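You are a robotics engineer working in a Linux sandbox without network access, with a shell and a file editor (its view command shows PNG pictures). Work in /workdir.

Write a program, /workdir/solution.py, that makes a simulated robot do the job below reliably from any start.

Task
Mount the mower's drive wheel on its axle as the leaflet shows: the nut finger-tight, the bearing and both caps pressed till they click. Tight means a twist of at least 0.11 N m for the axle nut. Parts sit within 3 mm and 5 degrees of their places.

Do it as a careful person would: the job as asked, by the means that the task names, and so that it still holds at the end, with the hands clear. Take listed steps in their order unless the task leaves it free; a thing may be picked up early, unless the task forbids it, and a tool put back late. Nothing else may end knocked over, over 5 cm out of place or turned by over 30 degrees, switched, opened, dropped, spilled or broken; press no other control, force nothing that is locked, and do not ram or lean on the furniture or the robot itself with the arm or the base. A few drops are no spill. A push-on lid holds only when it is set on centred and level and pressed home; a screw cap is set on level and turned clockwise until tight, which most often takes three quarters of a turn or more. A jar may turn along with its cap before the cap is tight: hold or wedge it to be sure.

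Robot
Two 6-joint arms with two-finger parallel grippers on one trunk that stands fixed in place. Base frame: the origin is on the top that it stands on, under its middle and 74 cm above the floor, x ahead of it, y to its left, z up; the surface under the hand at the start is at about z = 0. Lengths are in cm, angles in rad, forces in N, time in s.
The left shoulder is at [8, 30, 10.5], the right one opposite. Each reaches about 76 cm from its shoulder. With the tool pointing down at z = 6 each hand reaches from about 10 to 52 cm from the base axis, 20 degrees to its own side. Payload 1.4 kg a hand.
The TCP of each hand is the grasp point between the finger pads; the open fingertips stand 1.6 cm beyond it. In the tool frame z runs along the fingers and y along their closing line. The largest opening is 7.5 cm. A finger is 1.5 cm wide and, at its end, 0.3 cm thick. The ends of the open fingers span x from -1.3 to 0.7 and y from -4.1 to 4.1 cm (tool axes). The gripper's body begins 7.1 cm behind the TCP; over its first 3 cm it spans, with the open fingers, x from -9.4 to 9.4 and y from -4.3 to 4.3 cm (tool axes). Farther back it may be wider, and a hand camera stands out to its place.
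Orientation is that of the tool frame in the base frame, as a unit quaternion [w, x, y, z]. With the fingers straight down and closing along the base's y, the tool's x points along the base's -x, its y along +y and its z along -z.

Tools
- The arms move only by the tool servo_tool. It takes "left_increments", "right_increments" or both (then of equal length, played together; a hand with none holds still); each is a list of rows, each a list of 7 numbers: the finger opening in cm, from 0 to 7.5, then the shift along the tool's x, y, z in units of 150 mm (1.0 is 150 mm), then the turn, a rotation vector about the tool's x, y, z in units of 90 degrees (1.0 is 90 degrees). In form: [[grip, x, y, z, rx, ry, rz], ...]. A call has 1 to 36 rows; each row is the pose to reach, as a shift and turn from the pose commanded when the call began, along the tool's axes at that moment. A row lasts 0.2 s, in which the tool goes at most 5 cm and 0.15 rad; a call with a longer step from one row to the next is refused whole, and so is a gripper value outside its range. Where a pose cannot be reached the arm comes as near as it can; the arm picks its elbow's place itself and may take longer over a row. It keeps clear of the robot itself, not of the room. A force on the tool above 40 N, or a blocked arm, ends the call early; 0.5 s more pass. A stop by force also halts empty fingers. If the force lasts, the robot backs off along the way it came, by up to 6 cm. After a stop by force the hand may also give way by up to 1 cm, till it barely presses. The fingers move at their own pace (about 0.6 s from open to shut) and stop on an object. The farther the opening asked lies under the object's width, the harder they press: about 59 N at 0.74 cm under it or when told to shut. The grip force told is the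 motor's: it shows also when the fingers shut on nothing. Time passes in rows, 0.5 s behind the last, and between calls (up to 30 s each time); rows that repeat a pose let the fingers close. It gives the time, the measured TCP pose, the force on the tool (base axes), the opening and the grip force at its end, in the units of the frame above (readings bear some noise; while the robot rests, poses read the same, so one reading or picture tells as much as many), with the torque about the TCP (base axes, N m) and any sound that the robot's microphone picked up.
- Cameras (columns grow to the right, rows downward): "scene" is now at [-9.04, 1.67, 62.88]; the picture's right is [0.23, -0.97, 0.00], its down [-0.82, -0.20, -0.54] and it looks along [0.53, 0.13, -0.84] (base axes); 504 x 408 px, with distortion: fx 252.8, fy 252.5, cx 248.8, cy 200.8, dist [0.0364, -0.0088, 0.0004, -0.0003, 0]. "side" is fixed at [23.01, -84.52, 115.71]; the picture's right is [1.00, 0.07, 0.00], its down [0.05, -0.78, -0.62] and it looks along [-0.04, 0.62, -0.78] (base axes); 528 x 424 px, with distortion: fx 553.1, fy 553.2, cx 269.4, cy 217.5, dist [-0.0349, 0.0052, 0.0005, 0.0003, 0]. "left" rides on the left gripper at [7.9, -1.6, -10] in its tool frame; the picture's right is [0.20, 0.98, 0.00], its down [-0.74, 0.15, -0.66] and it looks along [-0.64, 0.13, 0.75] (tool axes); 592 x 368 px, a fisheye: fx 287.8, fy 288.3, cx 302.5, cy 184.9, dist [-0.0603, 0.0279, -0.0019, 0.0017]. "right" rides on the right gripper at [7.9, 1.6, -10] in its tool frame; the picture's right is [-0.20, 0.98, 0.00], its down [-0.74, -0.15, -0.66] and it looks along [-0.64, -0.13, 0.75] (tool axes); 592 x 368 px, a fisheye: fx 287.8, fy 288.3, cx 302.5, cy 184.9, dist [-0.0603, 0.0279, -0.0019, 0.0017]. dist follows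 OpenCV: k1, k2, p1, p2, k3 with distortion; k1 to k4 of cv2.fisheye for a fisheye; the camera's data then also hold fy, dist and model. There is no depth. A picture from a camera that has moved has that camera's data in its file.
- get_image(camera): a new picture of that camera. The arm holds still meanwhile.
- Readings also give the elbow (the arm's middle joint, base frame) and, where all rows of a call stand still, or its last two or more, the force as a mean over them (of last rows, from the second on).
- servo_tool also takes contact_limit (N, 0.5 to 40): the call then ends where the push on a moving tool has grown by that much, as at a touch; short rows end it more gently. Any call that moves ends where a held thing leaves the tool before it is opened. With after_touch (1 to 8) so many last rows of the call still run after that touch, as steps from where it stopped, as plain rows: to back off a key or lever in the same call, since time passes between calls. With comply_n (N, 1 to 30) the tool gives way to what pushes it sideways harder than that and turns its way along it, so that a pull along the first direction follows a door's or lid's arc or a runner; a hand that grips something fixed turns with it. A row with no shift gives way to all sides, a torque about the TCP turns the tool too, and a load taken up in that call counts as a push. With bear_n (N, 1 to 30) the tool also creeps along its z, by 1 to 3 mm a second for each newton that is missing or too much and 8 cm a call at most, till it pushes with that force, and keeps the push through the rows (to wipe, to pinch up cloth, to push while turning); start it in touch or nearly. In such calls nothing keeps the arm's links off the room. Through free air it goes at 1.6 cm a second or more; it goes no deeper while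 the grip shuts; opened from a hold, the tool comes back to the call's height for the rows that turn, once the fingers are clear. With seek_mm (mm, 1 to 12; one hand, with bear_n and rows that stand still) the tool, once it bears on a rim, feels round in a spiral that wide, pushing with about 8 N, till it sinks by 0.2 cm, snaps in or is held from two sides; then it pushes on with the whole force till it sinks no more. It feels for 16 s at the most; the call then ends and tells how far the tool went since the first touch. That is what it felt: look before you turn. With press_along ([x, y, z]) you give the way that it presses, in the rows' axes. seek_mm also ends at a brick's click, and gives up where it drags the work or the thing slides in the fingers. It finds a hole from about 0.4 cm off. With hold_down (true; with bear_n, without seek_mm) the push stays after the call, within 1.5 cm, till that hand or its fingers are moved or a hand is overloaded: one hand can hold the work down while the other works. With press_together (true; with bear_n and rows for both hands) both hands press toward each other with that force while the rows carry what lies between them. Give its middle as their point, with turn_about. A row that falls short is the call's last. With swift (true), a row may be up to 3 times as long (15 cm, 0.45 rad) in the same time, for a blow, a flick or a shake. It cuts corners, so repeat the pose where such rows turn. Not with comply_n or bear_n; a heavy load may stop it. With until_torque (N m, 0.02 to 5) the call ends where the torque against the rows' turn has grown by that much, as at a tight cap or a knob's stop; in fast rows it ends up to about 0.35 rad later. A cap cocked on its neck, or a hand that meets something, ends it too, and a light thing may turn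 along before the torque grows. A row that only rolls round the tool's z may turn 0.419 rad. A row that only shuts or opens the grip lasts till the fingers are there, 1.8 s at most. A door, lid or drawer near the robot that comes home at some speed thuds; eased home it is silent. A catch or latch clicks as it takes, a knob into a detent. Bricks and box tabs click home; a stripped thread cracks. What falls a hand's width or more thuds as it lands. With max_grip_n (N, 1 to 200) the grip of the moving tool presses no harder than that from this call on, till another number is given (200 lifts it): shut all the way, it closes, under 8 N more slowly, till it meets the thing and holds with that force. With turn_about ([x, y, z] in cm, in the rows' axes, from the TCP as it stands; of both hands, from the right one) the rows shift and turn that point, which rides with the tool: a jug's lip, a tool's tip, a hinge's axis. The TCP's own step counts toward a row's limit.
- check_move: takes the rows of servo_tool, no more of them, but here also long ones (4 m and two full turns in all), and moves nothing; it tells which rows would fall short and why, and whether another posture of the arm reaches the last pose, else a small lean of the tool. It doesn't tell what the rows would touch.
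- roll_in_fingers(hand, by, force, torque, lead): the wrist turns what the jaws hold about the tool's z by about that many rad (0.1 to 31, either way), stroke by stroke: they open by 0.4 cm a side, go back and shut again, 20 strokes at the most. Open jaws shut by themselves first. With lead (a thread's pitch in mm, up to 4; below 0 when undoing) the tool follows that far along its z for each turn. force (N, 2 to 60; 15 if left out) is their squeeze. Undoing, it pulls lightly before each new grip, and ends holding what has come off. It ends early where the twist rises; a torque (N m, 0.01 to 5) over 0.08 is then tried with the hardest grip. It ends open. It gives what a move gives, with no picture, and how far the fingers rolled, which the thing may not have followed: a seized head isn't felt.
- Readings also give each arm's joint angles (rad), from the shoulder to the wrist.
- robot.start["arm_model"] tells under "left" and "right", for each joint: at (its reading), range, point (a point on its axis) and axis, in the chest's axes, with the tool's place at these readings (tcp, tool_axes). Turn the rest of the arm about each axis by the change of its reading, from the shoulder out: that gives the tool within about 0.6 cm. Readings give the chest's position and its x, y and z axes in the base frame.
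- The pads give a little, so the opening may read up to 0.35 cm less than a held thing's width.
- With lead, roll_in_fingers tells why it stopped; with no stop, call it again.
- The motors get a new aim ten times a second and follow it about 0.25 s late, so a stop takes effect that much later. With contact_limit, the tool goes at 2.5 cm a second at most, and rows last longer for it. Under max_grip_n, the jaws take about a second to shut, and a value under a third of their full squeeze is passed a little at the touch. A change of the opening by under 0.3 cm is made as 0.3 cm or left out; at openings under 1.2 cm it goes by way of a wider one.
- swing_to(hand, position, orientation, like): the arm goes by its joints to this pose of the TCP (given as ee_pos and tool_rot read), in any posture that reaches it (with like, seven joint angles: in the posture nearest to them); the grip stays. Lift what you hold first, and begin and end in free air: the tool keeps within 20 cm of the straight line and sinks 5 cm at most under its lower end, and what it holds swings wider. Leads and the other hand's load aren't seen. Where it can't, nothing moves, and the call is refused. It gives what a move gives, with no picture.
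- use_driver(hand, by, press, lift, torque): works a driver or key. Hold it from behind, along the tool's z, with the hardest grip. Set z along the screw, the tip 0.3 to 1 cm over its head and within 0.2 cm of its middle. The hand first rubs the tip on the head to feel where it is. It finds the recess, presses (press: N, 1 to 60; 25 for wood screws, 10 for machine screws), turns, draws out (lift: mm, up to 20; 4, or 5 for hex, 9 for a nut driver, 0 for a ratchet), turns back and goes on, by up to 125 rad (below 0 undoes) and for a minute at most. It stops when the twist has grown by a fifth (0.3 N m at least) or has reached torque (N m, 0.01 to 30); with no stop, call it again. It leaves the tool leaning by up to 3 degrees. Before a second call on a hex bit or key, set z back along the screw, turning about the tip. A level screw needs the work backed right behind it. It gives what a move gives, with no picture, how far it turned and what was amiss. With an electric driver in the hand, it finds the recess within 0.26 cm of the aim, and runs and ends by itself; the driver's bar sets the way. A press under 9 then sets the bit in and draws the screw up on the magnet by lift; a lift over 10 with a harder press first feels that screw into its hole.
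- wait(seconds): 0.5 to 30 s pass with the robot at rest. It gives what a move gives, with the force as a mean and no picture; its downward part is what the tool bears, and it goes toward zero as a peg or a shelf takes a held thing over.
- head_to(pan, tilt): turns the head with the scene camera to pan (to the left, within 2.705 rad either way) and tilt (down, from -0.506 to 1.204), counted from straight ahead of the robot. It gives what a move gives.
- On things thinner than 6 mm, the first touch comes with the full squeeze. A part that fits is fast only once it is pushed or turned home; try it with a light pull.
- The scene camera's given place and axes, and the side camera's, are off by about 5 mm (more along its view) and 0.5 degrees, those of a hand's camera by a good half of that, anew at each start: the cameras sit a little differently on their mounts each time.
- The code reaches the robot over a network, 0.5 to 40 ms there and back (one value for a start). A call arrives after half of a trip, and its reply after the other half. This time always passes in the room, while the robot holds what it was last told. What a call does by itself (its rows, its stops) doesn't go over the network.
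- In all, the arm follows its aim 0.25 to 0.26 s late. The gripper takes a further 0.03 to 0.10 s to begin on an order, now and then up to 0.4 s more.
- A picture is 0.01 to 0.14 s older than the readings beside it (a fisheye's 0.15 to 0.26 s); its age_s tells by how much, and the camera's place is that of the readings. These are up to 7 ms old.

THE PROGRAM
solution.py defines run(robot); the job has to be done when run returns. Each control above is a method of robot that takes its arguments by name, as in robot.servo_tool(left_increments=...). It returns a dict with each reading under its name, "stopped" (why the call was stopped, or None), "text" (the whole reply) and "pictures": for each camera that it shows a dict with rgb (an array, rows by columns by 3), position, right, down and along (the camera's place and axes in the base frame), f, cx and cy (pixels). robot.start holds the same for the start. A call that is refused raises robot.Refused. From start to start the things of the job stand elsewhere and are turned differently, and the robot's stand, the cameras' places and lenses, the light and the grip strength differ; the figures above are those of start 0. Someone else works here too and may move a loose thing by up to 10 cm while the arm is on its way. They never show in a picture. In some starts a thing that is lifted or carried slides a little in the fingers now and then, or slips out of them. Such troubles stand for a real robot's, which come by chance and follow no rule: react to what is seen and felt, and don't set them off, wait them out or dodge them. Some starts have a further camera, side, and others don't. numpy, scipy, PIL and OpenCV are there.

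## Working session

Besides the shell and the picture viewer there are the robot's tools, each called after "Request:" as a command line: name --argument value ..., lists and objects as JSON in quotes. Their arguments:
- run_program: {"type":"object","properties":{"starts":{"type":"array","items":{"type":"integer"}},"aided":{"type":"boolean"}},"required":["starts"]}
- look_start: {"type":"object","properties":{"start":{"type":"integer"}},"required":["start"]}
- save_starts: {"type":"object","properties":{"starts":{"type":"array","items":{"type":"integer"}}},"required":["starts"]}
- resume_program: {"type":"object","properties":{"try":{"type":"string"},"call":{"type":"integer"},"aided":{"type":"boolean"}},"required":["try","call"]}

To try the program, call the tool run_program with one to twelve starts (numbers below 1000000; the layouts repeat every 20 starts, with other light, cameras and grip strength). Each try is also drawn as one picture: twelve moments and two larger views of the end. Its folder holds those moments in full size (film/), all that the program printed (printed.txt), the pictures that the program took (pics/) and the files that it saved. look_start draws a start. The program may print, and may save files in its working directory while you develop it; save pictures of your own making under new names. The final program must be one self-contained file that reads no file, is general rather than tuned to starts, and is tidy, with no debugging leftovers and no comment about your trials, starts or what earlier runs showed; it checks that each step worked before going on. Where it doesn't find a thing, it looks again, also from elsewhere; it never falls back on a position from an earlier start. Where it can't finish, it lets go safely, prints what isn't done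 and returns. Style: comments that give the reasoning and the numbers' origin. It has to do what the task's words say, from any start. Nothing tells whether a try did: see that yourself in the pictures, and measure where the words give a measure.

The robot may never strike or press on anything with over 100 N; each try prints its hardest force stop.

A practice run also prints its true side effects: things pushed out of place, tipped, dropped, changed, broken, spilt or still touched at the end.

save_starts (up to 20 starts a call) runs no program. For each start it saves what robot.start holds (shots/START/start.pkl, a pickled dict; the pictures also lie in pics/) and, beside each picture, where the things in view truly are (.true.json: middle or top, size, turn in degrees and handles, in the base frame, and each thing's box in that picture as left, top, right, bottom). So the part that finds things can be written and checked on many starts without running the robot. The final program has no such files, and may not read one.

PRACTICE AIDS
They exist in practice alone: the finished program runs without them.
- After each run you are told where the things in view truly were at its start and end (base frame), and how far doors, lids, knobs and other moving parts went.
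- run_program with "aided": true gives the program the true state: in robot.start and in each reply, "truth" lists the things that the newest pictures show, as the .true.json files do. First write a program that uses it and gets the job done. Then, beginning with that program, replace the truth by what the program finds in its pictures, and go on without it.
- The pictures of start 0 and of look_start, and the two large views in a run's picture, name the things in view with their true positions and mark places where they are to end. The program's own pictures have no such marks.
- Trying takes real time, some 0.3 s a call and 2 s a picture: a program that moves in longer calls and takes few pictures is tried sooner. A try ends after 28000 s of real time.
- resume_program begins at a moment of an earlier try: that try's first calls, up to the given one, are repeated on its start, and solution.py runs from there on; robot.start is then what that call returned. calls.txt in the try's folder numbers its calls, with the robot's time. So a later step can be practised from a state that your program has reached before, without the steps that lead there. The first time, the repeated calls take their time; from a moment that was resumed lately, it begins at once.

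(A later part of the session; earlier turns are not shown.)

```bash
cd /workdir && cat src/e_finding.py && sed -n 1,140p src/f_bench.py
```

```text
# ---------------------------------------------------------------- finding things by their colour

STEP = 2 * CELL
GRID = np.stack(np.meshgrid(*(c + STEP * np.arange(n // 2) for c, n in zip(MAP_CORNER, MAP_SHAPE)), 0., indexing='ij'), -1)[:, :, 0]
# Each part's mean colour against the wood (see Plan), and how far that varies with view and gloss.
COLOURS = {SHIELD: ((-.21, -.20, -.45), (.04, .04, .15)), GEAR: ((-.17, -.15, -.3), (.05, .05, .25)),
           PINION_CAP: ((.3, .52, .25), (.13, .22, .22)), WHEEL: ((-.22, -.19, .53), (.05, .05, .22)),
           BEARING: ((-.17, -.14, .12), (.04, .04, .24)), NUT: ((0., .48, -.14), (.06, .17, .3)),
           HUB_CAP: ((1.05, -.21, -.15), (.25, .08, .4))}


def ramp(value, zero, one):
    return np.clip((value - zero) / (one - zero), 0, 1)


def mean_over(values, weights, inner, outer):
    """Weighted mean over a ring (radii in cm) round each cell, and the share of the ring that had weight."""
    a = STEP * np.arange(-int(outer / STEP) - 1, int(outer / STEP) + 2)
    r = np.hypot(a, a[:, None])
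    kernel = ramp(r, outer + STEP / 2, outer - STEP / 2) * (ramp(r, inner - STEP / 2, inner + STEP / 2) if inner else 1)
    kernel, weights = np.float32(kernel / kernel.sum()), np.float32(weights)
    share = cv2.filter2D(weights, -1, kernel)
    return cv2.filter2D(values * weights[..., None], -1, kernel) / np.maximum(share, .02)[..., None], share


def peaks(values, apart):
    return values >= cv2.dilate(np.float32(values), np.ones((2 * int(apart / STEP) + 1,) * 2)) - 1e-6


class Plan:
    """A picture laid flat on the bench.

    Colours are logarithms (red over green, green over blue, brightness) counted from those of the
    bare wood, which makes them independent of the light and of the camera's colour cast."""

    def __init__(self, cam, known=()):
        self.cam, self.eye = cam, cam.pose[:3, 3]
        light = np.log(cv2.GaussianBlur(cam.rgb, (0, 0), 1.2 if cam.fisheye else .6) + 4)
        tones = np.dstack([light[..., 0] - light[..., 1], light[..., 1] - light[..., 2], light.mean(-1)])
        uv = cam.project(GRID)
        self.seen = cam.sees(uv) & (norm(GRID - self.eye, axis=-1) < 2.6 * self.eye[2])
        self.seen &= sample(cam.cover(known), uv, cv2.INTER_NEAREST) == 0
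        # The wood is the reddest large surface before the robot.
        ahead = sample(tones, uv)[self.seen & (norm(GRID - (10, 0, 0), axis=-1) < 62) & (GRID[..., 0] > -10)]
        if len(ahead):
            tones -= np.median(ahead[ahead[:, 0] > np.percentile(ahead[:, 0], 90) - .15], axis=0)
        self.tones = sample(tones, uv)
        # Grey things and walls lie 0.2 under the wood in red; the pegboard is 0.2 yellower.
        red, yellow, _ = cv2.split(cv2.GaussianBlur(tones, (0, 0), 1.))
        pegboard = cv2.GaussianBlur((yellow - red).clip(-.2, .25), (0, 0), 2.5) > .105
        self.wood_pixels = np.uint8((red > -.125) & (red < .2) & (np.abs(yellow - red) < .2) & ~pegboard)
        self.wood = self.seen & (sample(self.wood_pixels, uv, cv2.INTER_NEAREST) > 0)

    def beneath(self, cell, height):
        """The place (x, y) of something this high that covers a cell."""
        return (self.eye + (cell - self.eye) * (1 - height / self.eye[2]))[..., :2]

    def spots(self, part):
        """Patches of the part's size and colour with wood round them, as (likeness, place)."""
        colour, give = np.array(COLOURS[part])
        height = part.height * (1 if part is WHEEL else .6)      # the wheel shows by its light top
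        radius = part.radius / (1 - height / self.eye[2])
        inside, visible = mean_over(self.tones, self.seen, 0, .8 * radius)
        clear = radius + .6 * part.height + .5
        around, wood = mean_over(self.tones, self.wood, clear, clear + 2)
        wood += .75 * (1 - mean_over(self.tones, self.seen, clear, clear + 2)[1])    # what is hidden may be wood
        seen, wanted = (inside - around) / give, colour / give
        strength = seen @ wanted / (wanted @ wanted)
        likeness = ramp(wood, .5, .97) * ramp(visible, .3, .85) * ramp(strength, .3, .6)
        likeness *= np.exp(-((seen - wanted) ** 2).sum(-1) / 10)
        found = peaks(strength * (likeness > .03), part.radius + 1) & (likeness > .03)
        return list(zip(likeness[found], self.beneath(GRID[found], height)))

    def board(self):
        """The best fit of the base round the reddest patches: one of them is its arm."""
        red = mean_over(self.tones * self.seen[..., None], np.ones_like(self.seen), 0, 4.5)[0][..., 0]
        found = peaks(red, 5) & (red > .1)
        tries = []
        for middle in self.beneath(GRID[found][np.argsort(-red[found])[:4]], ARM_TOP):
            for yaw in rad(np.arange(0, 360, 4)):
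                T = flat(*middle, yaw) @ flat(-SHAFT_X / 2, 0)
                tries.append(scan(self.cam, T, base_edges(self.cam.eye(T)), lattice(1.6, .4)))
        if tries:
            return Fit(self.cam, base_edges, max(tries, key=lambda t: t[0])[1], np.r_[1, 1, .01, rad([.05, .05, 3])], (3, 2, 1.5))


def map_clutter(plans, bodies):
    """How high the things on and round the bench may be, leaving out these known bodies.

    A ray that ends on wood met nothing on its way, so whatever stands on a cell ends under the
    lowest such ray. What is out of sight is taken to be free over a cell, and for a whole cell to
    be like the nearest one in sight."""
    levels = np.array([0, 1, 2, 3.5, 5, 7, 9, 12, 15, 19, 24, 30, 38, 50])
    seen, free = np.zeros((2, len(levels) - 1) + GRID.shape[:2], bool)
    for plan in plans:
        # Small patches of wood colour are pictures on a leaflet or glints on a can.
        _, labels, sizes, _ = cv2.connectedComponentsWithStats(cv2.morphologyEx(plan.wood_pixels, cv2.MORPH_OPEN, np.ones((4, 4))))
        bare = np.uint8((labels > 0) & (sizes[labels, cv2.CC_STAT_AREA] > 500)) | plan.cam.cover(bodies)
        for k, z in enumerate(levels[:-1]):
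            uv = plan.cam.project(GRID + z * UP)
            sees = plan.cam.sees(uv)
            seen[k] |= sees
            free[k] |= sees & (sample(bare, uv, cv2.INTER_NEAREST) > 0)
    heights = levels[np.logical_and.accumulate(seen & ~free).sum(0)]
    heights = heights[tuple(distance_transform_edt(~seen[0], return_distances=False, return_indices=True))]
    heights = cv2.morphologyEx(np.float32(heights), cv2.MORPH_OPEN, np.ones((2, 2)))       # drops specks of grain
    return heights.repeat(2, 0).repeat(2, 1)


# ---------------------------------------------------------------- parts that have fallen

# The small parts can tumble. For each: its tilt on its side (degrees), the colour of its outline, and
# its two ends as radius, height and radius of the dark middle.
TUMBLING = {GEAR: (90, ANY, (1.42, 0, .6), (1.42, 1.4, .6)), PINION_CAP: (90, ORANGE, (.92, 0, .64), (.92, .87, 0)),
            BEARING: (79, ANY, (1.39, 0, 1.19), (1.6, 1.17, 1.19)), NUT: (104, BRASS, (1.1, 0, .53), (.88, 1.17, .53)),
            HUB_CAP: (90, RED, (2.48, 0, 2.17), (2.48, 2.68, 0))}
LEANS = rad(np.arange(-38, 47, 4))       # how far the hand can tip over the bench before palm or camera touch it


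def tumbled_edges(part, eye):
    """A small part from any side: its outline, and the rim and hole of the end that shows."""
    _, colour, *ends = TUMBLING[part]
    rows = [flanks(min(ends)[0], .2 * part.height, .75 * part.height, eye, colour, 6)]
    for (radius, z, hole), way in zip(ends, (-1, 1)):
        shows = way * (eye[2] - z) / norm(eye)
        rows.append(near(radius, z, eye, ANY if shows > .1 else colour, 14))
        if shows > .1:
            rows.append(far(radius, z, eye, colour, 14))
        if shows > .2 and hole:
            rows.append(arc(hole, z, DARK, 14))
    return np.concatenate(rows)


def grounded(part, pose):
    """The shift that sets a part at this pose down on the bench."""
    return frame(-np.concatenate(part.bodies(pose))[:, 2].min() * UP)


def ways_to_lie(part, step):
    """Each way (edge model, pose) for a part to lie on the origin, turned in steps of so many degrees."""
    for tilt in (0, TUMBLING[part][0], 180) if part in TUMBLING else (0, 9, 18, 28):     # the wide ones can only lean
        # A cap shows its underside only by the hole, so the rest of the model must be the same either way up.
        edges = partial(tumbled_edges, part) if tilt > 45 or part in (PINION_CAP, HUB_CAP) else part.edges
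        for yaw in np.arange(0, 360, step if tilt % 180 else 100 if part.repeat else 360):
            T = flat(0, 0, rad(yaw)) @ frame(turn=(0, rad(tilt), 0)) @ frame(-part.height / 2 * UP)
            yield edges, grounded(part, T) @ T


def likely_spots(cams, part, at, supports):
    """The few points within 10 cm of a place where a small part's outline shows best, on whatever is there."""
    spots = lattice(10, .2) + at
    spots[:, 2] = supports[cells(spots)]
    score = np.max([sum(strengths(cam, frame(at) @ T, edges(cam.eye(frame(at) @ T)), spots - at, 1.5) for cam in cams)
                    for edges, T in ways_to_lie(part, 30)], 0)
    best = peaks(score.reshape(101, 101), 5).ravel()
    return spots[best][np.argsort(-score[best])[:4]]


def make_out(cams, part, at):
    """Tries every way for a part to lie near a point; gives the fits of the one that the pictures bear out best."""
    step, shifts, blur = (15, lattice(1.2, .1), 1.2) if part in TUMBLING else (45, lattice(6, .3, [0, 1.2, 2.4, 3.6]), 3)
    ways = [[Fit(cam, edges, scan(cam, frame(at) @ T, edges(cam.eye(frame(at) @ T)), shifts, blur)[1],
                 np.r_[[.2] * 3, rad([5, 5, 5])], (4 * blur, 3 * blur, 2 * blur, 2, 1.5)) for cam in cams]
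            for edges, T in ways_to_lie(part, step)]
    return max(ways, key=merit)


def merit(fits):
    return np.mean([fit.merit for fit in fits])


class Fallen(Part):
    """A part as it lies after a fall. Its frame is level, on the bench under the grip, with x toward the part's top."""

    def __init__(self, part, pose):
        points, grip = np.concatenate(part.bodies(pose)), put(pose, (part.tips + .3) * UP[None])[0]
        low, high, tumbled = points[:, 2].min(), points[:, 2].max(), pose[2, 2] < .7
        self.rests = Place(*grip[:2], np.arctan2(pose[1, 2], pose[0, 2]), spread=(1., 1., .2, .5))
        self.lie = inv(self.rests.pose) @ pose
        super().__init__('fallen ' + part.name, self.lying_edges, [(norm(points[:, :2] - grip[:2], axis=1).max(), low, high)], .2,
                         2. if part is NUT else part.width,      # the nut may be caught anywhere from its flats to its flange
                         max(low + .3, grip[2] - 1) if tumbled else grip[2] - .3, 0, 0)
        self.upright, self.tumbled = part, tumbled
        if not tumbled:                  # one that only leans is gripped along its own axis
            self.slant = self.lie @ frame((part.tips - self.tips) * UP)

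    def lying_edges(self, eye):
        eye = put(inv(self.lie), eye[None])[0]
        model = tumbled_edges(self.upright, eye) if self.tumbled else self.upright.edges(eye)
        return np.c_[put(self.lie, model[:, :3]), model[:, 3:6] @ self.lie[:3, :3].T, model[:, 6:9] @ self.lie[:3, :3].T, model[:, 9:]]

    def tilts(self, holds):
        """How far it is from upright when the hand that holds it so takes each of the LEANS."""
        return np.arccos(((holds @ self.lie)[..., :3, 2] @ grasp_pose(0, 0, LEANS)[:, 2, :3].T).clip(-1, 1))

    def righted(self, hold):
        """The held part and its hold anew, with the hand tipped so that it comes nearest to upright."""
        if not self.tumbled:
            return self.upright, hold @ self.lie
        tool = grasp_pose(0, 0, LEANS[self.tilts(hold).argmin()])
        tool = grounded(self.upright, tool @ hold @ self.lie) @ tool
        load = Fallen(self.upright, tool @ hold @ self.lie)
        return load, inv(tool) @ load.rests.pose


# ---------------------------------------------------------------- what is on the bench

LOOSE = np.r_[[1.] * 3, [rad(3)] * 3]            # how far a fit may move a thing that is only roughly known
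SURE = np.r_[[.15] * 3, [rad(.4)] * 3]           # ... and one that is known from the calibrated arm
CONVINCING = .72                                 # likeness in colour that the leaflet's pictures of the parts do not reach
MERIT = 9                                        # see Fit: fallen parts score 12 and more, other things mostly under 6
FITS = .55                                       # share of edges that a true fit has; on bare wood it is 0.2
SEATED = .65                                     # ... on a seat: over 0.7 with the part, under 0.6 without


def outward(arm, bearing, radius, z, turn=np.eye(4)):
    """A tool pose this far out from the arm's foot, with the least lean that reaches it, or None."""
    T = flat(*arm.foot, bearing) @ frame((radius, 0, z)) @ turn @ DOWN
    poses = leaned(T, np.array(bearing), rad(np.arange(0, 60, 4)))
    reached = arm.reach(poses)[1] > .06
    return poses[reached.argmax()] if reached.any() else None


def locate(cam, part, pose, reach, turns=(0,), heights=(0,), give=.3):
    """Fits a part that stands level within `reach` of a pose, turned and raised by about one of these amounts."""
    pose = scan(cam, pose, part.edges(cam.eye(pose)), lattice(reach, max(.07, reach / 30), heights))[1]
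    tries = [scan(cam, T, part.edges(cam.eye(T)), lattice(.21, .07)) for T in spun(pose, np.array(turns))]
    return Fit(cam, part.edges, max(tries, key=lambda t: t[0])[1], np.r_[[give] * 3, rad([.5, .5, 4 if part.repeat else .01])])


class Bench:
    """The robot with what it knows of the bench: the base, the parts and the room to move."""

    def __init__(self, robot):
        self.robot, self.reply, self.clicks = robot, robot.start, 0
        self.arms = [Arm(self, side, robot.start) for side in ('left', 'right')]
        self.main = self.busy = None     # the arm that mounts; the arm that is not parked
        self.base = None
        self.last_look = None            # the main arm's angles, and the base's pose before its camera then
        self.places, self.mounted = {}, set()                # where the loose parts lie; those that are on their seats
        self.dropped = {}                                    # those that may lie any way up, and near where
        self.sightings = {part: [] for part in PARTS}        # (likeness, place) from all pictures
        self.misses = {part: [] for part in PARTS}           # places where a close look did not find it
        self.overview, self.movables = [], []                # the head's first pictures and the parts in them
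        self.clutter = np.zeros(MAP_SHAPE, np.float32)
        self.bare = np.zeros(GRID.shape[:2], bool)           # where wood has been seen

    def call(self, name, **arguments):
        try:
            reply = getattr(self.robot, name)(**arguments)
        except self.robot.Refused as refusal:
            raise Trouble(f'{name} was refused: {refusal}') from None
        if 'left_ee_pos' in reply:
            self.reply = reply
        self.note(name, arguments, reply)  # DBG
        self.clicks += 'snap' in str(reply.get('heard'))
        return reply

    def seat(self, part):
        """Where a part belongs. Counting from the last close look takes out the arm's error thereabouts."""
        base = self.main.camera_pose(self.last_look[0]) @ self.last_look[1] if self.last_look else self.base.pose
        return base @ part.place

    def fixtures(self):
        """Bodies of the low, fixed things: the feet of pole and arms, the base and what is mounted on it."""
        bodies = [np.r_[ring(6, 0), ring(5, 2)]] + [box((-4.7, 4.7), (-10.5, 10.5), (0, .5)) + (*arm.foot, 0) for arm in self.arms]
        if self.base:
            bodies += [put(self.base.pose, body) for body in (
                box(BOARD_X, BOARD_Y, (0, BOARD_TOP)), np.r_[ring(.6, 0), ring(.6, AXLE_TOP)],
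                ring(.6, SHAFT_TOP) + (SHAFT_X, 0, 0), ring(1.6, BOARD_TOP + 1.6) + (3.4, -11.3, 0))]    # the last: the lever's knob
        return bodies + [body for part in self.mounted for body in part.bodies(self.base.pose @ part.place)]

    def heights(self, arm, without=None, ahead=False):
        """The height map of all that this arm has to keep clear of: now, or `ahead` when that part's turn has come."""
        other, = (a for a in self.arms if a is not arm)
        bodies = other.bodies()[:3 if other is self.busy else None]                # a busy arm will be parked first
        bodies += [ring(5, 15) + (*arm.foot, 0), box((-16, 0), (-2, 2), [50])]     # the arm's own foot and the pole
        poses = {part: place.pose for part, place in self.places.items() if part is not without}
        if ahead:
            poses.update({part: self.base.pose @ part.place for part in PARTS[:PARTS.index(without.upright)]})
        bodies += [body for part, pose in poses.items() for body in part.bodies(pose)]
        return np.maximum(self.clutter, relief(self.fixtures() + bodies))

    def park(self, arm):
        """Draws an arm in and turns it as far to its own side as the room allows."""
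        heights, points = self.heights(arm), hand_points(arm.grip)
        poses = np.array([outward(arm, np.sign(arm.foot[1]) * rad(a), 20, 15) for a in range(75, -1, -15)])
        travel(arm, poses[(overlap(swollen(heights, 3.5), poses, points) + np.arange(6) / 10).argmin()], heights)
        self.busy = None

    def use(self, arm):
        """Gives one arm the bench: the other stands aside."""
        if self.busy not in (arm, None):
            self.park(self.busy)
        self.busy = arm

    # ---- finding things

    def look_around(self):
        for pan in (0, .8, -.8):
            self.call('head_to', pan=pan, tilt=.95)
            cam = Camera(self.call('get_image', camera='scene')['pictures']['scene'])
            cam.hide(body for arm in self.arms for body in arm.bodies(.7))
            self.record(None, cam)  # DBG
            yield cam

    def look_down(self, arm, at, z, yaw=0.):
        """A picture from the open hand over a place, from this height or as much more as the room demands; None if out of reach."""
        self.use(arm)
        arm.grip, heights = 7.5, self.heights(arm)
        goals = [outward(arm, arm.bearing(at), max(norm(at[:2] - arm.foot), 17), z + rise, flat(0, 0, yaw)) for rise in (0, 3, 6)]
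        for margin in (1.5, .25):
            for goal in goals:
                if goal is not None and overlap(swollen(heights, margin), goal, hand_points(7.5)) == 0:
                    travel(arm, goal, heights)
                    return arm.look()

    def look_everywhere(self):
        """Pictures from ever more places: from the hand as it is, from the head, then from both hands all round."""
        if self.busy:
            yield self.busy.look()
            self.park(self.busy)
        yield from self.look_around()
        for arm in self.arms:
            heights = self.heights(arm)
            for bearing in np.sign(arm.foot[1]) * rad([60, 30, 0, -35, -70, -105]):
                goal = outward(arm, bearing, 20, 16)
                if goal is not None and overlap(swollen(heights, 2), goal, hand_points(7.5)) == 0:
                    self.use(arm)
                    arm.grip = 7.5
                    travel(arm, goal, self.heights(arm))
                    yield arm.look()
        if self.busy:
            self.park(self.busy)
        yield from self.look_around()

    def search(self, cam):
        """Notes whatever looks like a part in a picture."""
        plan = Plan(cam, self.fixtures())
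        self.bare |= plan.wood
        for part in PARTS:
            if part not in self.mounted:
                self.sightings[part] += [(likeness, at) for likeness, at in plan.spots(part)
```

```bash
cd /workdir && sed -n 141,330p src/f_bench.py
```

```text
                                         if min(norm(at - arm.foot) for arm in self.arms) < 64]
        return plan

    def best_guess(self, part):
        """The likeliest sighting; one that another part fits better or that was tried in vain counts less."""
        def worth(likeness, at):
            rivals = {other for other in PARTS if other is not part and other not in self.mounted
                      for l, p in self.sightings[other] if l > likeness and norm(p - at) < 1.5}
            taken = any(norm(self.places[other].at[:2] - at) < 2 for other in rivals if other in self.places)
            return likeness * (.5 if taken else .8 if rivals else 1) * .5 ** sum(norm(p - at) < 2 for p in self.misses[part])
        return max(((worth(*s), s[1]) for s in self.sightings[part]), key=lambda s: s[0], default=(0, None))

    def unmap(self, *parts):
        """Takes parts off the map of clutter, as they are known by their places."""
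        self.movables += [body for part in parts for body in part.bodies(self.places[part].pose, 1.)]
        self.clutter = map_clutter(self.overview, self.fixtures() + self.movables)

    def find(self, part):
        """Settles on a place for a part. A weak sighting will do only after a look from everywhere."""
        if part in self.places:
            return
        pictures = self.look_everywhere()
        while self.best_guess(part)[0] < CONVINCING and (cam := next(pictures, None)):
            self.search(cam)
        worth, at = self.best_guess(part)
        if worth < .05:
            raise Trouble(f'the {part.name} is nowhere to be seen')
        self.log('believe', part.name, np.round(at, 1), round(worth, 2))  # DBG
        self.places[part] = Place(*at)
        if worth > CONVINCING:           # else it may be something taller, and stays on the map until it is seen close up
            self.unmap(part)

    def make_out_near(self, cams, part, at):
        """The fits of a dropped part near a place, or None. What another part or the axle explains does not count."""
        others = [place.at[:2] for place in self.places.values()] + [self.base.at[:2]] * (part in (GEAR, BEARING))
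        supports = relief(self.fixtures() + [body for other, place in self.places.items() for body in other.bodies(place.pose)])
        ways = [make_out(cams, part, spot) for spot in (likely_spots(cams, part, at, supports) if part in TUMBLING else [at * (1, 1, 0)])]
        for w in ways: self.log('  candidate', np.round(w[0].pose[:3, 3], 1), round(merit(w), 1), np.round([f.share for f in w], 2))  # DBG
        return max((fits for fits in ways if merit(fits) > MERIT and all(norm(fits[0].pose[:2, 3] - p) > 1.5 for p in others)),
                   key=merit, default=None)

    def take_stock(self):
        guesses = {part: self.best_guess(part) for part in PARTS if part not in self.places}
        found = {part: Place(*at) for part, (worth, at) in guesses.items() if worth > CONVINCING}
        self.log('believe', {p.name: (np.round(g[1], 1).tolist(), round(float(g[0]), 2)) for p, g in guesses.items() if p in found})  # DBG
        self.places.update(found)
        self.unmap(*found)

    def survey(self):
        """Maps the bench with the arms in two postures, finds the base, and calibrates both arms on it."""
        self.overview, views = [self.search(cam) for cam in self.look_around()], []
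        self.take_stock()
        for arm in self.arms:            # each arm hides its own corner from the head, so it looks there before it parks
            side = np.sign(arm.foot[1])
            travel(arm, outward(arm, side * rad(-15), 20, 16, flat(0, 0, side * rad(70))), self.heights(arm))
            views.append((arm, arm.look()))
            self.search(views[-1][1])
            self.take_stock()
            self.park(arm)
        self.overview += [self.search(cam) for cam in self.look_around()]
        for cam in chain([self.overview[i].cam for i in (3, 4, 5, 0, 1, 2)], self.look_everywhere()):
            fit = Plan(cam).board()
            if fit and fit.share > .7 and fit.seen > .7:
                break
        else:
            raise Trouble('the base with the axle is nowhere to be seen')
        self.show(cam, 'board', fit)  # DBG
        # From here on all places are counted as this picture has them.
        self.base = Place(*fit.pose[:2, 3], yaw_of(fit.pose), spread=(.05, .05, rad(1), .01))
        self.take_stock()
        other, self.main = sorted(self.arms, key=lambda arm: -norm(arm.foot - self.base.at[:2]))
        views += self.measure_arm(other, Place(*self.base.at, spread=self.base.spread))
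        views += self.measure_arm(self.main, self.base)
        # With the base masked out and the arms calibrated, all pictures are gone through once more.
        self.sightings, self.places, self.movables = {part: [] for part in PARTS}, {}, []
        self.overview = [self.search(plan.cam) for plan in self.overview]
        for arm, cam in views:
            self.search(arm.placed(cam))
        self.take_stock()

    # ---- close looks

    def measure_arm(self, arm, base):
        """Looks at the base from several sides to learn how the arm differs from its readings; gives the pictures."""
        self.use(arm)
        heights, cams, axle = self.heights(arm), [], base.pose[:3, 3]
        distance = norm(axle[:2] - arm.foot)
        for back, aside, z, yaw, lean, tip in ((0, 0, 15, 0, 0, 0), (5, 0, 20, 0, 25, 0), (0, 5, 14, -20, 0, 12),
                                               (0, 0, 13.5, -70, 0, 0), (10, 0, 12, 0, 0, 0), (0, 0, 13.5, 70, 0, 0)):
            turn = frame((0, aside, 0), rad([-tip, -lean, 0])) @ flat(0, 0, rad(yaw) * (1 if distance < 42 else .5))
            goal = outward(arm, arm.bearing(axle), max(min(distance, 38) - back, 17), z, turn)
            if goal is None or overlap(swollen(heights, 1.5), goal, hand_points(7.5)) > 0:
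                continue
            travel(arm, goal, heights)
            cam = arm.look()
            cams.append(cam)
            wide = not arm.views
            # An error of place shifts the base along the bench, one of angle (up to 9 degrees at first) across the view.
            view = axle - cam.pose[:3, 3]
            across = lattice(.16 if wide else .05, .007) @ np.linalg.svd(view[None])[2][::-1] * norm(view)
            shifts = np.r_[lattice(5. if wide else 1.6, .2), across]
            tries = [scan(cam, base.pose @ flat(0, 0, yaw), base_edges(cam.eye(base.pose)), shifts, 2)
                     for yaw in rad([-9, -6, -3, 0, 3, 6, 9] if wide else [-1.5, 1.5])]
            fit = Fit(cam, base_edges, max(tries, key=lambda t: t[0])[1], LOOSE, (8, 6, 4, 3, 2, 1.5))
            self.show(cam, 'base', fit)  # DBG
            if fit.share > .68 and fit.seen > .4:
                arm.learn(cam, fit, base)
                self.see_fingers(arm, cam)
                arm.calibrate()
        if arm is self.main and not arm.views:
            raise Trouble('the hand camera does not make out the base')
        return [(arm, cam) for cam in cams]

    def see_fingers(self, arm, cam):
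        """The fingers' outline tells how the camera really sits on its mount."""
        cam.hidden[:] = 0
        model = finger_edges(cam.opening)
        start = scan(cam, cam.tool, model, lattice(.7, .05, (-.5, -.25, 0, .25, .5)))[1]
        fit = Fit(cam, lambda eye: model, start, np.r_[[.3] * 3, [rad(.1)] * 3])
        self.show(cam, 'fingers', fit)  # DBG
        if fit.share > .65:
            arm.learn(cam, fit, None)

    def sight(self, arm, part):
        """Checks that a loose part lies under the hand and measures it anew; tells whether its turn was made out."""
        cam, place = arm.look(), self.places[part]
        heights = np.arange(-.8, 1.3, .4) if part.radius > 5 else [0]          # a wide part shows an error of height, too
        fit = locate(cam, part, place.pose, 2.3 + part.radius / 4, np.arange(0, part.repeat + .01, rad(5)), heights)
        self.confirm(cam, part, fit)
        place = self.places[part] = Place(*fit.pose[:2, 3], yaw_of(fit.pose))
        if self.clutter[cells(place.at)]:
            self.unmap(part)
        arm.learn(cam, fit, place)
        arm.calibrate()
        # The side hole scores over 0.3 in the light, the bare disc up to 0.15. If unseen, it lies beyond the fingers.
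        if part is SHIELD and scan(cam, fit.pose, SIDE_HOLE, lattice(.14, .07))[0] < .25:
            self.places[part] = Place(*place.at[:2], yaw_of(cam.tool) + np.pi)
            return False
        return True

    def refine(self, arm, cam, part):
        """Corrects a part's place by one more picture. A fallen part's model is rough, so it may miss in one."""
        fit = locate(cam, part, self.places[part].pose, .5 if part is part.upright else .9)
        if part is part.upright:
            self.confirm(cam, part, fit)
        else: self.show(cam, part.name, fit)  # DBG
        if fit.share > FITS:
            arm.learn(cam, fit, self.places[part])
            arm.calibrate()

    def confirm(self, cam, part, fit):
        self.show(cam, part.name, fit)  # DBG
        if fit.share < FITS or fit.seen < .4:
            self.misses[part].append(self.places.pop(part).at[:2])
            self.search(cam)
            raise Trouble(f'the {part.name} is not where it was seen')

    def see_load(self, arm, cam, sideways=.05):
        """Where the part really sits in the fingers: it may have slid, most likely downward."""
        part, pose = arm.load, cam.tool @ arm.hold
        if not arm.holds:
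            raise Trouble(f"the {part.name} is not gripped: the opening is {arm.read('opening')} cm")
        spread = np.r_[sideways, sideways, .15, rad([1, 1, 3 if part.repeat else .01])]
        slid = scan(cam, pose, part.edges(cam.eye(pose)), np.outer(np.arange(-.8, .2, .04), UP))[1]
        fit = max((Fit(cam, part.edges, start, spread) for start in (pose, slid)), key=lambda fit: fit.share)
        self.log('  load moved', np.round(twist(inv(pose) @ fit.pose) * [1, 1, 1, 57.3, 57.3, 57.3], 2), 'opening', cam.opening)  # DBG
        self.show(cam, 'held ' + part.name, fit)  # DBG
        if fit.share > .4:
            arm.hold = inv(cam.tool) @ fit.pose

    def see_assembly(self, cam, doubtful=None):
        """Learns from a picture how the base (or the wheel that covers it) really stands before the main hand."""
        arm = self.main
        if arm.load:
            cam.hide(arm.load.bodies(cam.tool @ arm.hold, .1))
        place, edges, above = np.eye(4), base_edges, PARTS
        if WHEEL in self.mounted and WHEEL is not doubtful:
            place, edges, above = WHEEL.place, WHEEL.edges, [BEARING, NUT, HUB_CAP]
            cam.hide([put(self.base.pose, np.r_[ring(.7, AXLE_TOP - 2), ring(.7, AXLE_TOP)])])
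        cam.hide(body for part in above if part in self.mounted for body in part.bodies(self.seat(part), .15))
        fit = Fit(cam, edges, self.base.pose @ place, SURE, (6, 4, 3, 2, 1.5))
        self.log('  seat moved', np.round(twist(inv(self.base.pose @ place) @ fit.pose) * [1, 1, 1, 57.3, 57.3, 57.3], 2), fit.agree.sum())  # DBG
        self.show(cam, 'seat', fit)  # DBG
        if fit.share > .5 and fit.agree.sum() > 25:
            self.last_look = cam.angles, inv(cam.pose) @ fit.pose @ inv(place)
```

```bash
cd /workdir && sed -n 1,250p src/g_job.py
```

```text
# ---------------------------------------------------------------- the job

ATTEMPTS = 9                         # for each part
PITCH, NUT_TURNS = .15, 6            # the nut runs free for six turns, then stops hard
TIGHT = .33                          # N m as read: three times what is asked, as up to 0.1 of it is the wrist's friction


def cheapest(options, price):
    return options[np.unravel_index(price.argmin(), price.shape)]


def ranked(options, price, count=30):
    """The cheapest few that can be done at all, as (price, option)."""
    order = zip(*np.unravel_index(np.argsort(price, axis=None)[:count], price.shape))
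    return [(price[i], options[i]) for i in order if np.isfinite(price[i])]


def strain(arm, poses, rises, heights, points):
    """A price for working at these tool poses and the given heights above them: joints near their ends, little room."""
    q, room = arm.reach(np.stack([raised(poses, rise) for rise in rises]))
    price = np.where(room.min(0) > .02, 1 / (room.min(0).clip(0) + .05) + 1.5 * np.abs(q[0, ..., 5]), np.inf)
    can = np.isfinite(price)
    for margin, weight in ((.25, 100), (1., 12), (2.5, 1.5)):
        price[can] += weight * overlap(swollen(heights, margin), poses[can], points)
    return price


class Job(Bench):
    def __init__(self, robot):
        super().__init__(robot)
        self.nut_turns = NUT_TURNS       # those still to go
        self.ready = False               # whether the held part is gripped so that it can be mounted
        self.tries = 0                   # how often the present part has been set on
        self.done = []

    def seat_strain(self, part, tools):
        return strain(self.main, tools, (0, AXLE_TOP + 1 - part.seat), self.heights(self.main, part), hand_points(part.opening - 1))

    # ---- fetching a part

    def grasps(self, arm, part, ahead=False):
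        """The ways to grip a part (by lean and by turn) with the price of picking it up so."""
        leans = rad([0, 8, 16, 24, 32, 40, 48, -12, -24])[:, None]
        yaws = np.pi / 2 + np.arange(0, 2 * np.pi - .01, np.pi / 3 if part is NUT else np.pi / 12)      # the nut by its flats
        grasps = part.slant @ grasp_pose(part.tips, yaws, leans)
        points = np.r_[hand_points(part.opening), np.linspace(TIP * UP, MOUNTS[arm.side][:3, 3], 12)]      # with the line of sight
        heights = self.heights(arm, part, ahead)
        price = strain(arm, self.places[part].pose @ grasps, (0, part.height - part.tips + 3), heights, points)
        if part.tumbled:                 # gripped across its axis; from a tilt of 35 degrees each part drops upright
            price += (np.degrees(part.tilts(inv(grasps)).min(-1)) - 35).clip(0)
            price[np.abs(grasps[..., :3, 1] @ part.lie[:3, 2]) > .17] = np.inf
        if part is SHIELD:               # its side hole is to show, not to lie behind the fingers or in their shadow
            price += 10 * ramp(np.abs(wrap(yaws)), rad(100), rad(60))
        return grasps, price + np.degrees(np.abs(leans)) / 3

    def leeway(self, part, at):
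        """How much more room than the hand needs will be left at a place once shield and wheel overhang the board."""
        needs = {SHIELD: 0, WHEEL: SHIELD.radius, GEAR: SHIELD.radius + 3, PINION_CAP: SHIELD.radius + 3}
        return norm(at - self.base.at[:2], axis=-1) - part.radius - needs.get(part.upright, WHEEL.radius + 5)

    def spare_places(self, arm, part):
        """Free patches of bench where the main arm can work with its fingers straight down, with their prices."""
        spots = lattice(42, 3)[:, :2] + self.main.foot
        distance = norm(spots - self.main.foot, axis=1)
        free = np.uint8(self.heights(arm, part) == 0) & cv2.dilate(np.uint8(self.bare), np.ones((3, 3))).repeat(2, 0).repeat(2, 1)
        room = CELL * cv2.distanceTransform(free, cv2.DIST_L2, 5)[cells(spots)] - part.radius
        good = (distance > 19) & (distance < 41) & (spots[:, 0] > 6 + part.radius) & (room > 1.2) & (self.leeway(part, spots) > 1)
        price = np.abs(distance - 27) / 2 + 1.5 * (6 - room).clip(0) + norm(spots - self.base.at[:2], axis=1) / 5
        if arm is self.main:             # the middle of the bench is kept free for handing over
            price += 5 * (np.abs(spots[:, 1]) < 14)
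        else:
            good &= norm(spots - arm.foot, axis=1) < 48
        best = np.flatnonzero(good)[np.argsort(price[good])[:40]]
        return frame(np.c_[spots, 0 * distance][best]), price[best]

    def options(self, part, arms, direct):
        """Ways to take a part, the best first: (price, grasp, arm, whether the grasp is fit for mounting).

        `direct` demands such a grasp or rules it out (None: as it suits)."""
        later = []
        if self.main in arms and direct is not False:
            grasps, price = self.grasps(self.main, part)
            placing = self.seat_strain(part, self.seat(part) @ grasps)
            placing -= np.nan_to_num(placing[:3].min(), posinf=0)
            # Only the shield must go on at one turn; the nut is turned with the fingers straight down.
            price = price + (placing if part is SHIELD else placing.min(1, keepdims=True))
            price[1 if part is NUT else 3:] = np.inf
            for option in ranked(grasps, price):
                if option[0] < 25:
                    yield *option, self.main, True
                else:
                    later.append((*option, self.main, True))
        for arm in [] if direct else arms:
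            grasps, price = self.grasps(arm, part)
            spots, comfort = self.spare_places(arm, part)
            putting = strain(arm, spots[:, None, None] @ grasps[:, ::2], (0, 3), self.heights(arm, part), hand_points(part.opening))
            price = price + (putting.min(2) + comfort[:, None]).min(0, initial=np.inf)[:, None]
            later += [(*option, arm, False) for option in ranked(grasps, price)]
        yield from sorted(later, key=lambda option: option[0])

    def choose(self, part, arms, direct):
        for price, grasp, arm, ready in self.options(part, [arm for arm in arms if arm.views], direct):
            if arm.allowed(self.places[part].pose @ grasp):
                self.log('choose', part.name, round(price), arm.side, ready, 'lean', round(np.degrees(np.arccos(-grasp[2, 2].clip(-1, 1)))))  # DBG
                return arm, grasp, ready
        self.misses[part.upright].append(self.places.pop(part).at[:2])
        raise Trouble(f'the {part.name} lies out of reach')

    def take(self, part, direct=None):
        """Picks a part up with the hand that suits."""
        self.retrieve(part)
        arm, grasp, _ = self.choose(part, self.arms, direct)
        self.use(arm)
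        arm.grip = part.opening
        for _ in range(3):
            rises = part.clearance + 2.3 + np.arange(7)
            views = raised(self.places[part].pose @ grasp, rises)
            price = strain(arm, views, [0], self.heights(arm, part), hand_points(arm.grip)) + 15 * rises
            travel(arm, cheapest(views, price), self.heights(arm))
            known = self.sight(arm, part)
            _, grasp, self.ready = self.choose(part, [arm], direct)
            if known:
                return self.pick(arm, part, grasp)
        raise Trouble(f'the turn of the {part.name} is not to be made out')

    def retrieve(self, part):
        """Finds a part. One that has fallen is looked at from three sides, and laid on the bench until it stands upright there."""
        for _ in range(5):               # from upside down it takes two turns
            if part not in self.dropped:
                return self.find(part)
            if part in self.places:
                self.dropped[part] = self.places.pop(part).pose[:3, 3]
            self.places = {known: place for known, place in self.places.items() if known is known.upright}
            at = self.dropped[part]
            arm = min((arm for arm in self.arms if arm.views), key=lambda arm: norm(at[:2] - arm.foot))
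            cams = [cam for yaw in rad([70, -70, 0]) if (cam := self.look_down(arm, at, 12 if part in TUMBLING else 15, yaw))]
            fits = cams and self.make_out_near(cams, part, at)
            if not fits:                 # it has rolled off, so its colour has to tell where
                self.misses[part].append(at[:2])
                for cam in cams:
                    self.search(cam)
                self.find(part)
                continue
            for cam, fit in zip(cams, fits): self.show(cam, f'lying {part.name} {fit.merit:.0f}', fit)  # DBG
            pose = max(fits, key=lambda fit: fit.merit).pose
            self.dropped[part] = pose[:3, 3]
            if pose[2, 2] > np.cos(rad(12 if part in TUMBLING else 4)) and pose[2, 3] < .8:
                self.places[part] = Place(*pose[:2, 3])
                del self.dropped[part]
            else:
                self.right(arm, cams, Fallen(part, pose))
        raise Trouble(f'the {part.name} does not stand upright yet')

    def right(self, arm, cams, fallen):
        """Picks a fallen part up and lays it on the bench as near to upright as one grip allows."""
        self.places[fallen], self.ready = fallen.rests, False
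        for cam in cams:
            self.refine(arm, arm.placed(cam), fallen)
        arm, grasp, _ = self.choose(fallen, self.arms, False)
        self.use(arm)
        self.pick(arm, fallen, grasp)
        self.put_down(arm)

    def fetch(self, part):
        """Gets a part into the main hand, if need be by way of a spare place."""
        self.take(part)
        if not self.ready:
            self.put_down(self.busy)
            self.use(self.main)
            self.take(part, True)

    def make_room(self, part):
        """Lays a part farther off if it would be shut in where it lies."""
        if self.busy and self.busy.load:
            self.put_down(self.busy)
        self.retrieve(part)
        now, then = (min(self.grasps(arm, part, ahead)[1].min() for arm in self.arms) for ahead in (False, True))
        if self.leeway(part, self.places[part].at[:2]) < 0 or then > now + 15:
            self.take(part, False)
            self.put_down(self.busy)

    def pick(self, arm, part, grasp):
        place, arm.grip = self.places[part], part.opening
        travel(arm, raised(place.pose @ grasp, part.clearance + 1), self.heights(arm))
        arm.settle(raised(place.pose @ grasp, part.clearance), .2, 2)
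        self.refine(arm, arm.look(), part)
        arm.settle(place.pose @ grasp, .1)
        arm.fingers(0, max_grip_n=200)
        arm.load, arm.hold = part, inv(arm.pose) @ place.pose
        self.see_load(arm, arm.look(), .2)
        del self.places[part]
        for seen in self.sightings.values():
            seen[:] = [s for s in seen if norm(s[1] - place.at[:2]) > part.radius + 1]
        self.sightings[part.upright].clear()
        arm.lift(3)
        self.see_load(arm, arm.look())
        if part is not part.upright:
            arm.load, arm.hold = part.righted(arm.hold)

    def let_go(self, arm, rise):
        arm.fingers(arm.read('opening') + 1.3, max_grip_n=200)
        arm.load = None
        arm.lift(rise)

    def put_down(self, arm):
        """Lays the held part on a spare place."""
        part, heights = arm.load, self.heights(arm)
        spots, price = self.spare_places(arm, part)
        targets = spun(spots[:, None], rad(np.arange(0, 360, 20)))
        room = np.maximum(heights, self.heights(arm, part, True))        # it is to be within reach later, too
        price = price[:, None] + strain(arm, targets @ inv(arm.hold), (0, 3), room, hand_points(part.opening))
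        if part is SHIELD:               # turned about as it will be mounted
            price += 2 * np.abs(wrap(yaw_of(targets) - self.base.at[2]))
        target = next((T for _, T in ranked(targets, price) if arm.allowed(T @ inv(arm.hold))), None)
        if target is None:
            raise Trouble(f'there is no room to put the {part.name} down')
        travel(arm, raised(target @ inv(arm.hold), 2.5), heights)
        self.see_load(arm, arm.look())
        self.lower(arm, target, [1.3, .6], True)
        if part.tumbled:                 # in a loose grip the bench turns it flat; let go on its edge, it would fall back
            self.lower(arm, target, [.2])
            arm.fingers(0, max_grip_n=2)
        self.lower(arm, target, [-.7 if part.tumbled else -.3])
        pose = arm.pose @ arm.hold
        self.places[part.upright] = Place(*pose[:2, 3], yaw_of(pose))
        self.let_go(arm, part.height - part.tips + 2.5)

    # ---- setting a part on

    def lower(self, arm, seat, heights, steer=False):
        """Takes the held part down through these heights over a seat; gives the height that it got to."""
        for height in heights:
            goal = seat @ frame(height * UP) @ inv(arm.hold)
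            arm.line(goal, .5, rest=1)
            self.log(f'  lower {height:.2f} at', np.round(twist(inv(seat) @ arm.pose @ arm.hold) * [1, 1, 1, 57.3, 57.3, 57.3], 2), 'F', arm.read('force'))  # DBG
            if self.height(arm, seat) > height + 1:      # it has met something; each cm more would add 15 N
                break
            if steer:
                arm.steer(arm.reach(goal)[0], .6)
        return self.height(arm, seat)

    def height(self, arm, seat):
        return (inv(seat) @ arm.pose @ arm.hold)[2, 3]

    def hover(self, part):
        """Brings the held part over its seat, just clear of where it enters; gives that seat as the hand sees it."""
        arm, turn = self.main, 0.
        if part is not SHIELD:
```

```bash
cd /workdir && sed -n 251,505p src/g_job.py
```

```text
            turns = rad(np.arange(0, 360, 10))
            tools = spun(self.seat(part), turns) @ inv(arm.hold)
            price = self.seat_strain(part, tools)
            if part is NUT:              # with the wrist wound back for a long first stroke
                price -= 4 * arm.roll(tools).clip(None, 1.8)
            turn = cheapest(turns, price)
        over = max(part.entry + 2.2, AXLE_TOP + 1 - part.seat if part in (WHEEL, HUB_CAP) else 0)
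        travel(arm, raised(spun(self.seat(part), turn), over) @ inv(arm.hold), self.heights(arm))
        # Going down in short steps keeps the joints' friction one-sided, so that it can be steered out.
        for gaps in ([1.7, 1.25, .9], [.6, .35]):
            cam = arm.look()
            self.see_load(arm, cam)
            self.see_assembly(cam)
            seat = spun(self.seat(part), turn)
            self.lower(arm, seat, part.entry + np.array(gaps), True)
        return seat

    def slide_on(self, seat, entry, step):
        """Takes the held part past the height where it enters; gives the seat as it then proved to be.

        The wrist is too soft to drag a part that sits on the rim, so it is lifted and tried a step aside."""
        arm = self.main
        for i, aside in enumerate(seat @ frame(np.r_[[0 * UP], ring(step, 0, 6)[[0, 3, 1, 4, 2, 5]]])):
            if i:
                self.lower(arm, aside, entry + np.array([.8, .55, .3]), True)
            if self.lower(arm, aside, [entry - .1, max(entry - 1.1, -.5)]) < entry - .5:
                return aside
        raise Trouble(f'the {arm.load.name} does not slide on')

    def wiggle(self, seat, aim, enough):
        """Lowers the held part; while it stays over `enough`, it is turned to and fro for hole or teeth to match."""
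        arm = self.main
        for turn in rad([0, 3, 8, 8]):
            if turn:
                poses = spun(raised(seat, max(aim, self.height(arm, seat) - 1.2)), turn * np.array([1, 0, -1, 0]))
                arm.follow(arm.reach(poses @ inv(arm.hold))[0], .2, .02, rest=1)
                self.log(f'  wiggle {turn:.2f} at', np.round(twist(inv(seat) @ arm.pose @ arm.hold) * [1, 1, 1, 57.3, 57.3, 57.3], 2), 'F', arm.read('force'))  # DBG
            height = self.lower(arm, seat, np.arange(aim, max(self.height(arm, seat) - .5, aim + .1), 1.3)[::-1])
            if height < enough:
                return
        raise Trouble(f'the {arm.load.name} stops {height:.1f} cm over its seat')

    def press(self):
        """Presses ever harder (the fits take 5 to 25 N) and tells whether it clicked."""
        arm = self.main
        for force in (10, 16, 22, 28, 34):
            if self.clicks:
                break
            arm.bear(force)
            self.log('  press', force, np.round(twist(arm.pose), 2), 'F', arm.read('force'), arm.read('torque'), 'clicks', self.clicks)  # DBG
        arm.bear(1)
        return self.clicks > 0

    def set_on(self, part):
        """Puts the held part on its seat and lets go; the caps are pressed home in the same grip."""
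        arm, seat = self.main, self.hover(part)
        self.clicks = 0
        if part.entry > .5 and part is not NUT:
            seat = self.slide_on(seat, part.entry, .33)
        else:                            # these enter too little to tell it by their height
            self.lower(arm, seat, part.entry + np.array([0, -.4, -.9]))
        if part is NUT:
            return self.start_nut(seat)
        if part in (SHIELD, WHEEL):      # under the thread their holes have only 0.05 cm of play
            seat = self.slide_on(seat, part.entry - THREAD, .17)
        if part is SHIELD:               # its side hole has to pass over the shaft
            shaft = SHAFT_TOP - part.seat
            self.lower(arm, seat, shaft + np.array([1.5, .5, .2]), True)
            self.wiggle(seat, shaft - 1.1, shaft - .5)
        # The bearing is let go 0.6 cm early, where the fingertips meet the hub; it drops the rest.
        rest = .6 if part is BEARING else 0
        self.wiggle(seat, rest - .6, rest + .5)
        if part in (PINION_CAP, HUB_CAP) and not self.press() and self.tries < 3:
            raise Trouble(f'the {part.name} does not click')
        self.let_go(arm, max(AXLE_TOP - part.seat, part.height) - part.tips - rest + 1.5)

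    def inspect(self, part):
        """Looks at the assembly from over the axle; gives the part's pose if it is on its seat, else None."""
        arm = self.main
        self.dropped.setdefault(part, self.seat(part)[:3, 3])
        cam = self.look_down(arm, self.base.at, 13.5)
        if cam is None:
            raise Trouble('there is no room for the hand over the axle')
        self.mounted.add(part)
        self.see_assembly(cam, part)
        pose = self.seat(part)
        if part in (BEARING, NUT):       # these may still stand up to 1 cm high
            pose = scan(arm.placed(cam), pose, part.edges(cam.eye(pose)), np.outer(np.arange(0, 1.1, .04), UP))[1]
        fit = locate(arm.placed(cam), part, pose, .25, np.arange(0, part.repeat + .01, rad(5)) if part is not SHIELD else [0], give=.1)
        self.show(cam, 'seated ' + part.name, fit)  # DBG
        self.log('  seated', np.round(twist(inv(self.seat(part)) @ fit.pose) * [1, 1, 1, 57.3, 57.3, 57.3], 2))  # DBG
        if fit.share > SEATED:
            del self.dropped[part]
            return fit.pose
        self.mounted.remove(part)

    def press_top(self, part):
        """Presses a seated part home with the fingertips, which for the bearing stand astride the axle."""
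        arm, seat = self.main, self.seat(part)
        grasps = grasp_pose(part.height, rad(np.arange(0, 360, 10)))
        arm.hold = inv(cheapest(grasps, self.seat_strain(part, seat @ grasps)))
        arm.grip = 1.9 if part is BEARING else 0.
        travel(arm, raised(seat, 3) @ inv(arm.hold), self.heights(arm))
        self.lower(arm, seat, [2.3, 1.8, 1.3, .9], True)
        self.lower(arm, seat, [.3, -.6])
        clicked = self.press()
        arm.lift(3)
        if not clicked:
            raise Trouble(f'the {part.name} does not click')

    # ---- the nut

    def stroke(self, nut, start, end, pace=.12, **options):
        """Turns the hand about the nut's axis, clockwise from above for growing angles."""
        arm = self.main
        q, room = arm.reach(spun(nut, -np.linspace(start, end, 13)) @ inv(arm.hold))
        if room.min() < 0:
            raise Trouble('the wrist cannot turn so far')
        arm.follow(q, turn=pace, rest=1, **options)
        self.log(f'  stroke {np.degrees(start):.0f} {np.degrees(end):.0f}', np.round(twist(inv(nut) @ arm.pose @ arm.hold) * [1, 1, 1, 57.3, 57.3, 57.3], 2), arm.read('force'), arm.read('torque'), arm.read('opening'), 'j5', np.round(arm.angles[5], 2), np.round((arm.aim - arm.angles)[5] * 1e3))  # DBG

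    def start_nut(self, seat):
        """Gives the nut half a turn under a light push, and lets go once a light pull shows that it has caught."""
        arm = self.main
        nut = raised(seat, self.height(arm, seat))
        self.stroke(raised(nut, -.5), 0, np.pi)
        nut = spun(nut, -np.pi)
        if self.lower(arm, nut, [1.2]) > .45:
            raise Trouble('the axle nut has not caught its thread')
        self.lower(arm, nut, [0])
        self.let_go(arm, 2.5)
        self.nut_turns = NUT_TURNS - .5

    def tighten(self, seen):
        """Runs the nut down in strokes of a third of a turn, then draws it up by its torque."""
        arm, sweep, angle = self.main, rad(120), 0.
        arm.hold = inv(grasp_pose(NUT.tips, np.pi / 2))
        flats = spun(self.seat(NUT), yaw_of(inv(self.seat(NUT)) @ seen) + rad(np.arange(0, 360, 60)))
        seat = cheapest(flats, np.abs(arm.roll(flats @ inv(arm.hold)) - sweep / 2))
        nut = raised(seat, PITCH * max(self.nut_turns, 0))
        arm.grip = 3.3
        travel(arm, raised(nut, 2.5) @ inv(arm.hold), self.heights(arm))
        self.lower(arm, nut, [1.5, .7, 0], True)
        for _ in range(5 * NUT_TURNS):
            arm.fingers(0)
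            if abs(arm.read('opening') - NUT.width) > .4:
                raise Trouble('the axle nut is not between the fingers')
            try:                         # the arm halts 0.25 s late, so the last turns go slowly
                self.stroke(raised(nut, -.15), angle, sweep, .12 if self.nut_turns > 1.9 else .03, until_torque=.15)
            except Trouble:
                if self.draw_up():
                    return self.let_go(arm, 3)
                angle = min(-yaw_of(inv(nut) @ arm.pose @ arm.hold), sweep)
                continue
            self.nut_turns, angle = self.nut_turns - 1 / 3, 0.
            nut = raised(seat, PITCH * max(self.nut_turns, 0))
            arm.fingers(3.3)
            self.stroke(nut, sweep, 0)
            arm.steer(arm.reach(nut @ inv(arm.hold))[0], .4)
        raise Trouble('the axle nut does not come tight')

    def draw_up(self):
        """Turns the gripped nut on in small steps, each worth 0.1 N m on a tight nut; tells whether it got tight."""
        arm = self.main
        here, arm.lag = arm.pose, np.zeros(6)
        for angle in np.arange(2, 16) * .012:
            arm.follow([arm.reach(spun(here, angle))[0]], rest=3)
            self.log('  draw', round(angle, 3), arm.read('torque'), arm.read('opening'), np.round((arm.aim - arm.angles)[5] * 1e3))  # DBG
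            if arm.read('torque')[2] > TIGHT and abs(arm.read('opening') - NUT.width) < .4:
                arm.follow([arm.angles], rest=1)
                return True
        return False

    # ---- the steps in their order

    def recover(self):
        """Gets the working hand free after a mishap, keeping a part only if it is well gripped."""
        arm = self.busy
        if arm is None:
            return
        arm.follow([arm.angles - arm.lag], rest=1)
        if not arm.holds:
            if arm.load:
                self.dropped[arm.load.upright] = (arm.pose @ arm.hold)[:3, 3]
            arm.load = None
            arm.fingers(max(arm.read('opening') + 1.3, 3))
        pose = arm.pose
        lowest = (pose @ arm.hold)[2, 3] if arm.load else pose[2, 3] - TIP
        at_axle = self.base and norm(pose[:2, 3] - self.base.at[:2]) < 7
        arm.lift(np.clip((AXLE_TOP + 1 if at_axle or not arm.load else 4) - lowest, .5, 8))

    def persist(self, step, part):
        """Repeats a step until it works. Each attempt begins from how things stand after the last."""
        self.tries = self.clicks = 0
        for attempt in range(ATTEMPTS):
            try:
                if attempt:
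                    self.recover()
                return step(part)
            except Trouble as trouble:
                print('Trouble:', trouble)
                self.log('TROUBLE', part.name, trouble)  # DBG
        raise Trouble(f'no attempt with the {part.name} worked')

    def mount(self, part):
        """One step of the leaflet."""
        if self.busy and self.busy.load and not self.ready:
            self.put_down(self.busy)
        pose = self.inspect(part) if self.tries and not self.main.load and part not in self.places else None
        if pose is None:
            if not self.main.load:
                self.fetch(part)
            self.tries += 1
            self.ready = self.tries % 2 == 1             # after two tries in one grip it is gripped anew
            self.set_on(part)
            pose = self.inspect(part)
        if pose is None:
            raise Trouble(f'the {part.name} is not on its seat')
        if part is NUT:
            self.tighten(pose)
        elif part in (PINION_CAP, BEARING, HUB_CAP) and not self.clicks:
            self.press_top(part)
        self.done.append(part)

    def withdraw(self):
        """Leaves the hands empty and clear of the work."""
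        self.recover()
        if self.busy and self.busy.load:
            self.put_down(self.busy)
        if self.busy:
            self.park(self.busy)


def run(robot):
    job = Job(robot)
    try:
        job.survey()
        job.save('surveyed')  # DBG
        for part in (WHEEL, GEAR, PINION_CAP, BEARING, NUT, HUB_CAP):        # the wheel is tall enough to be in a hand's way
            job.persist(job.make_room, part)
        for part in PARTS:
            job.save('before_' + part.name.replace(' ', '_'))  # DBG
            job.persist(job.mount, part)
    except Trouble as trouble:
        print('Stopped:', trouble)
    try:
        job.withdraw()
    except Trouble as trouble:
        print('The hands could not be put away:', trouble)
    left = [part.name for part in PARTS if part not in job.done]
    print('Not mounted: ' + ', '.join(left) if left else 'The drive wheel is mounted.')
```

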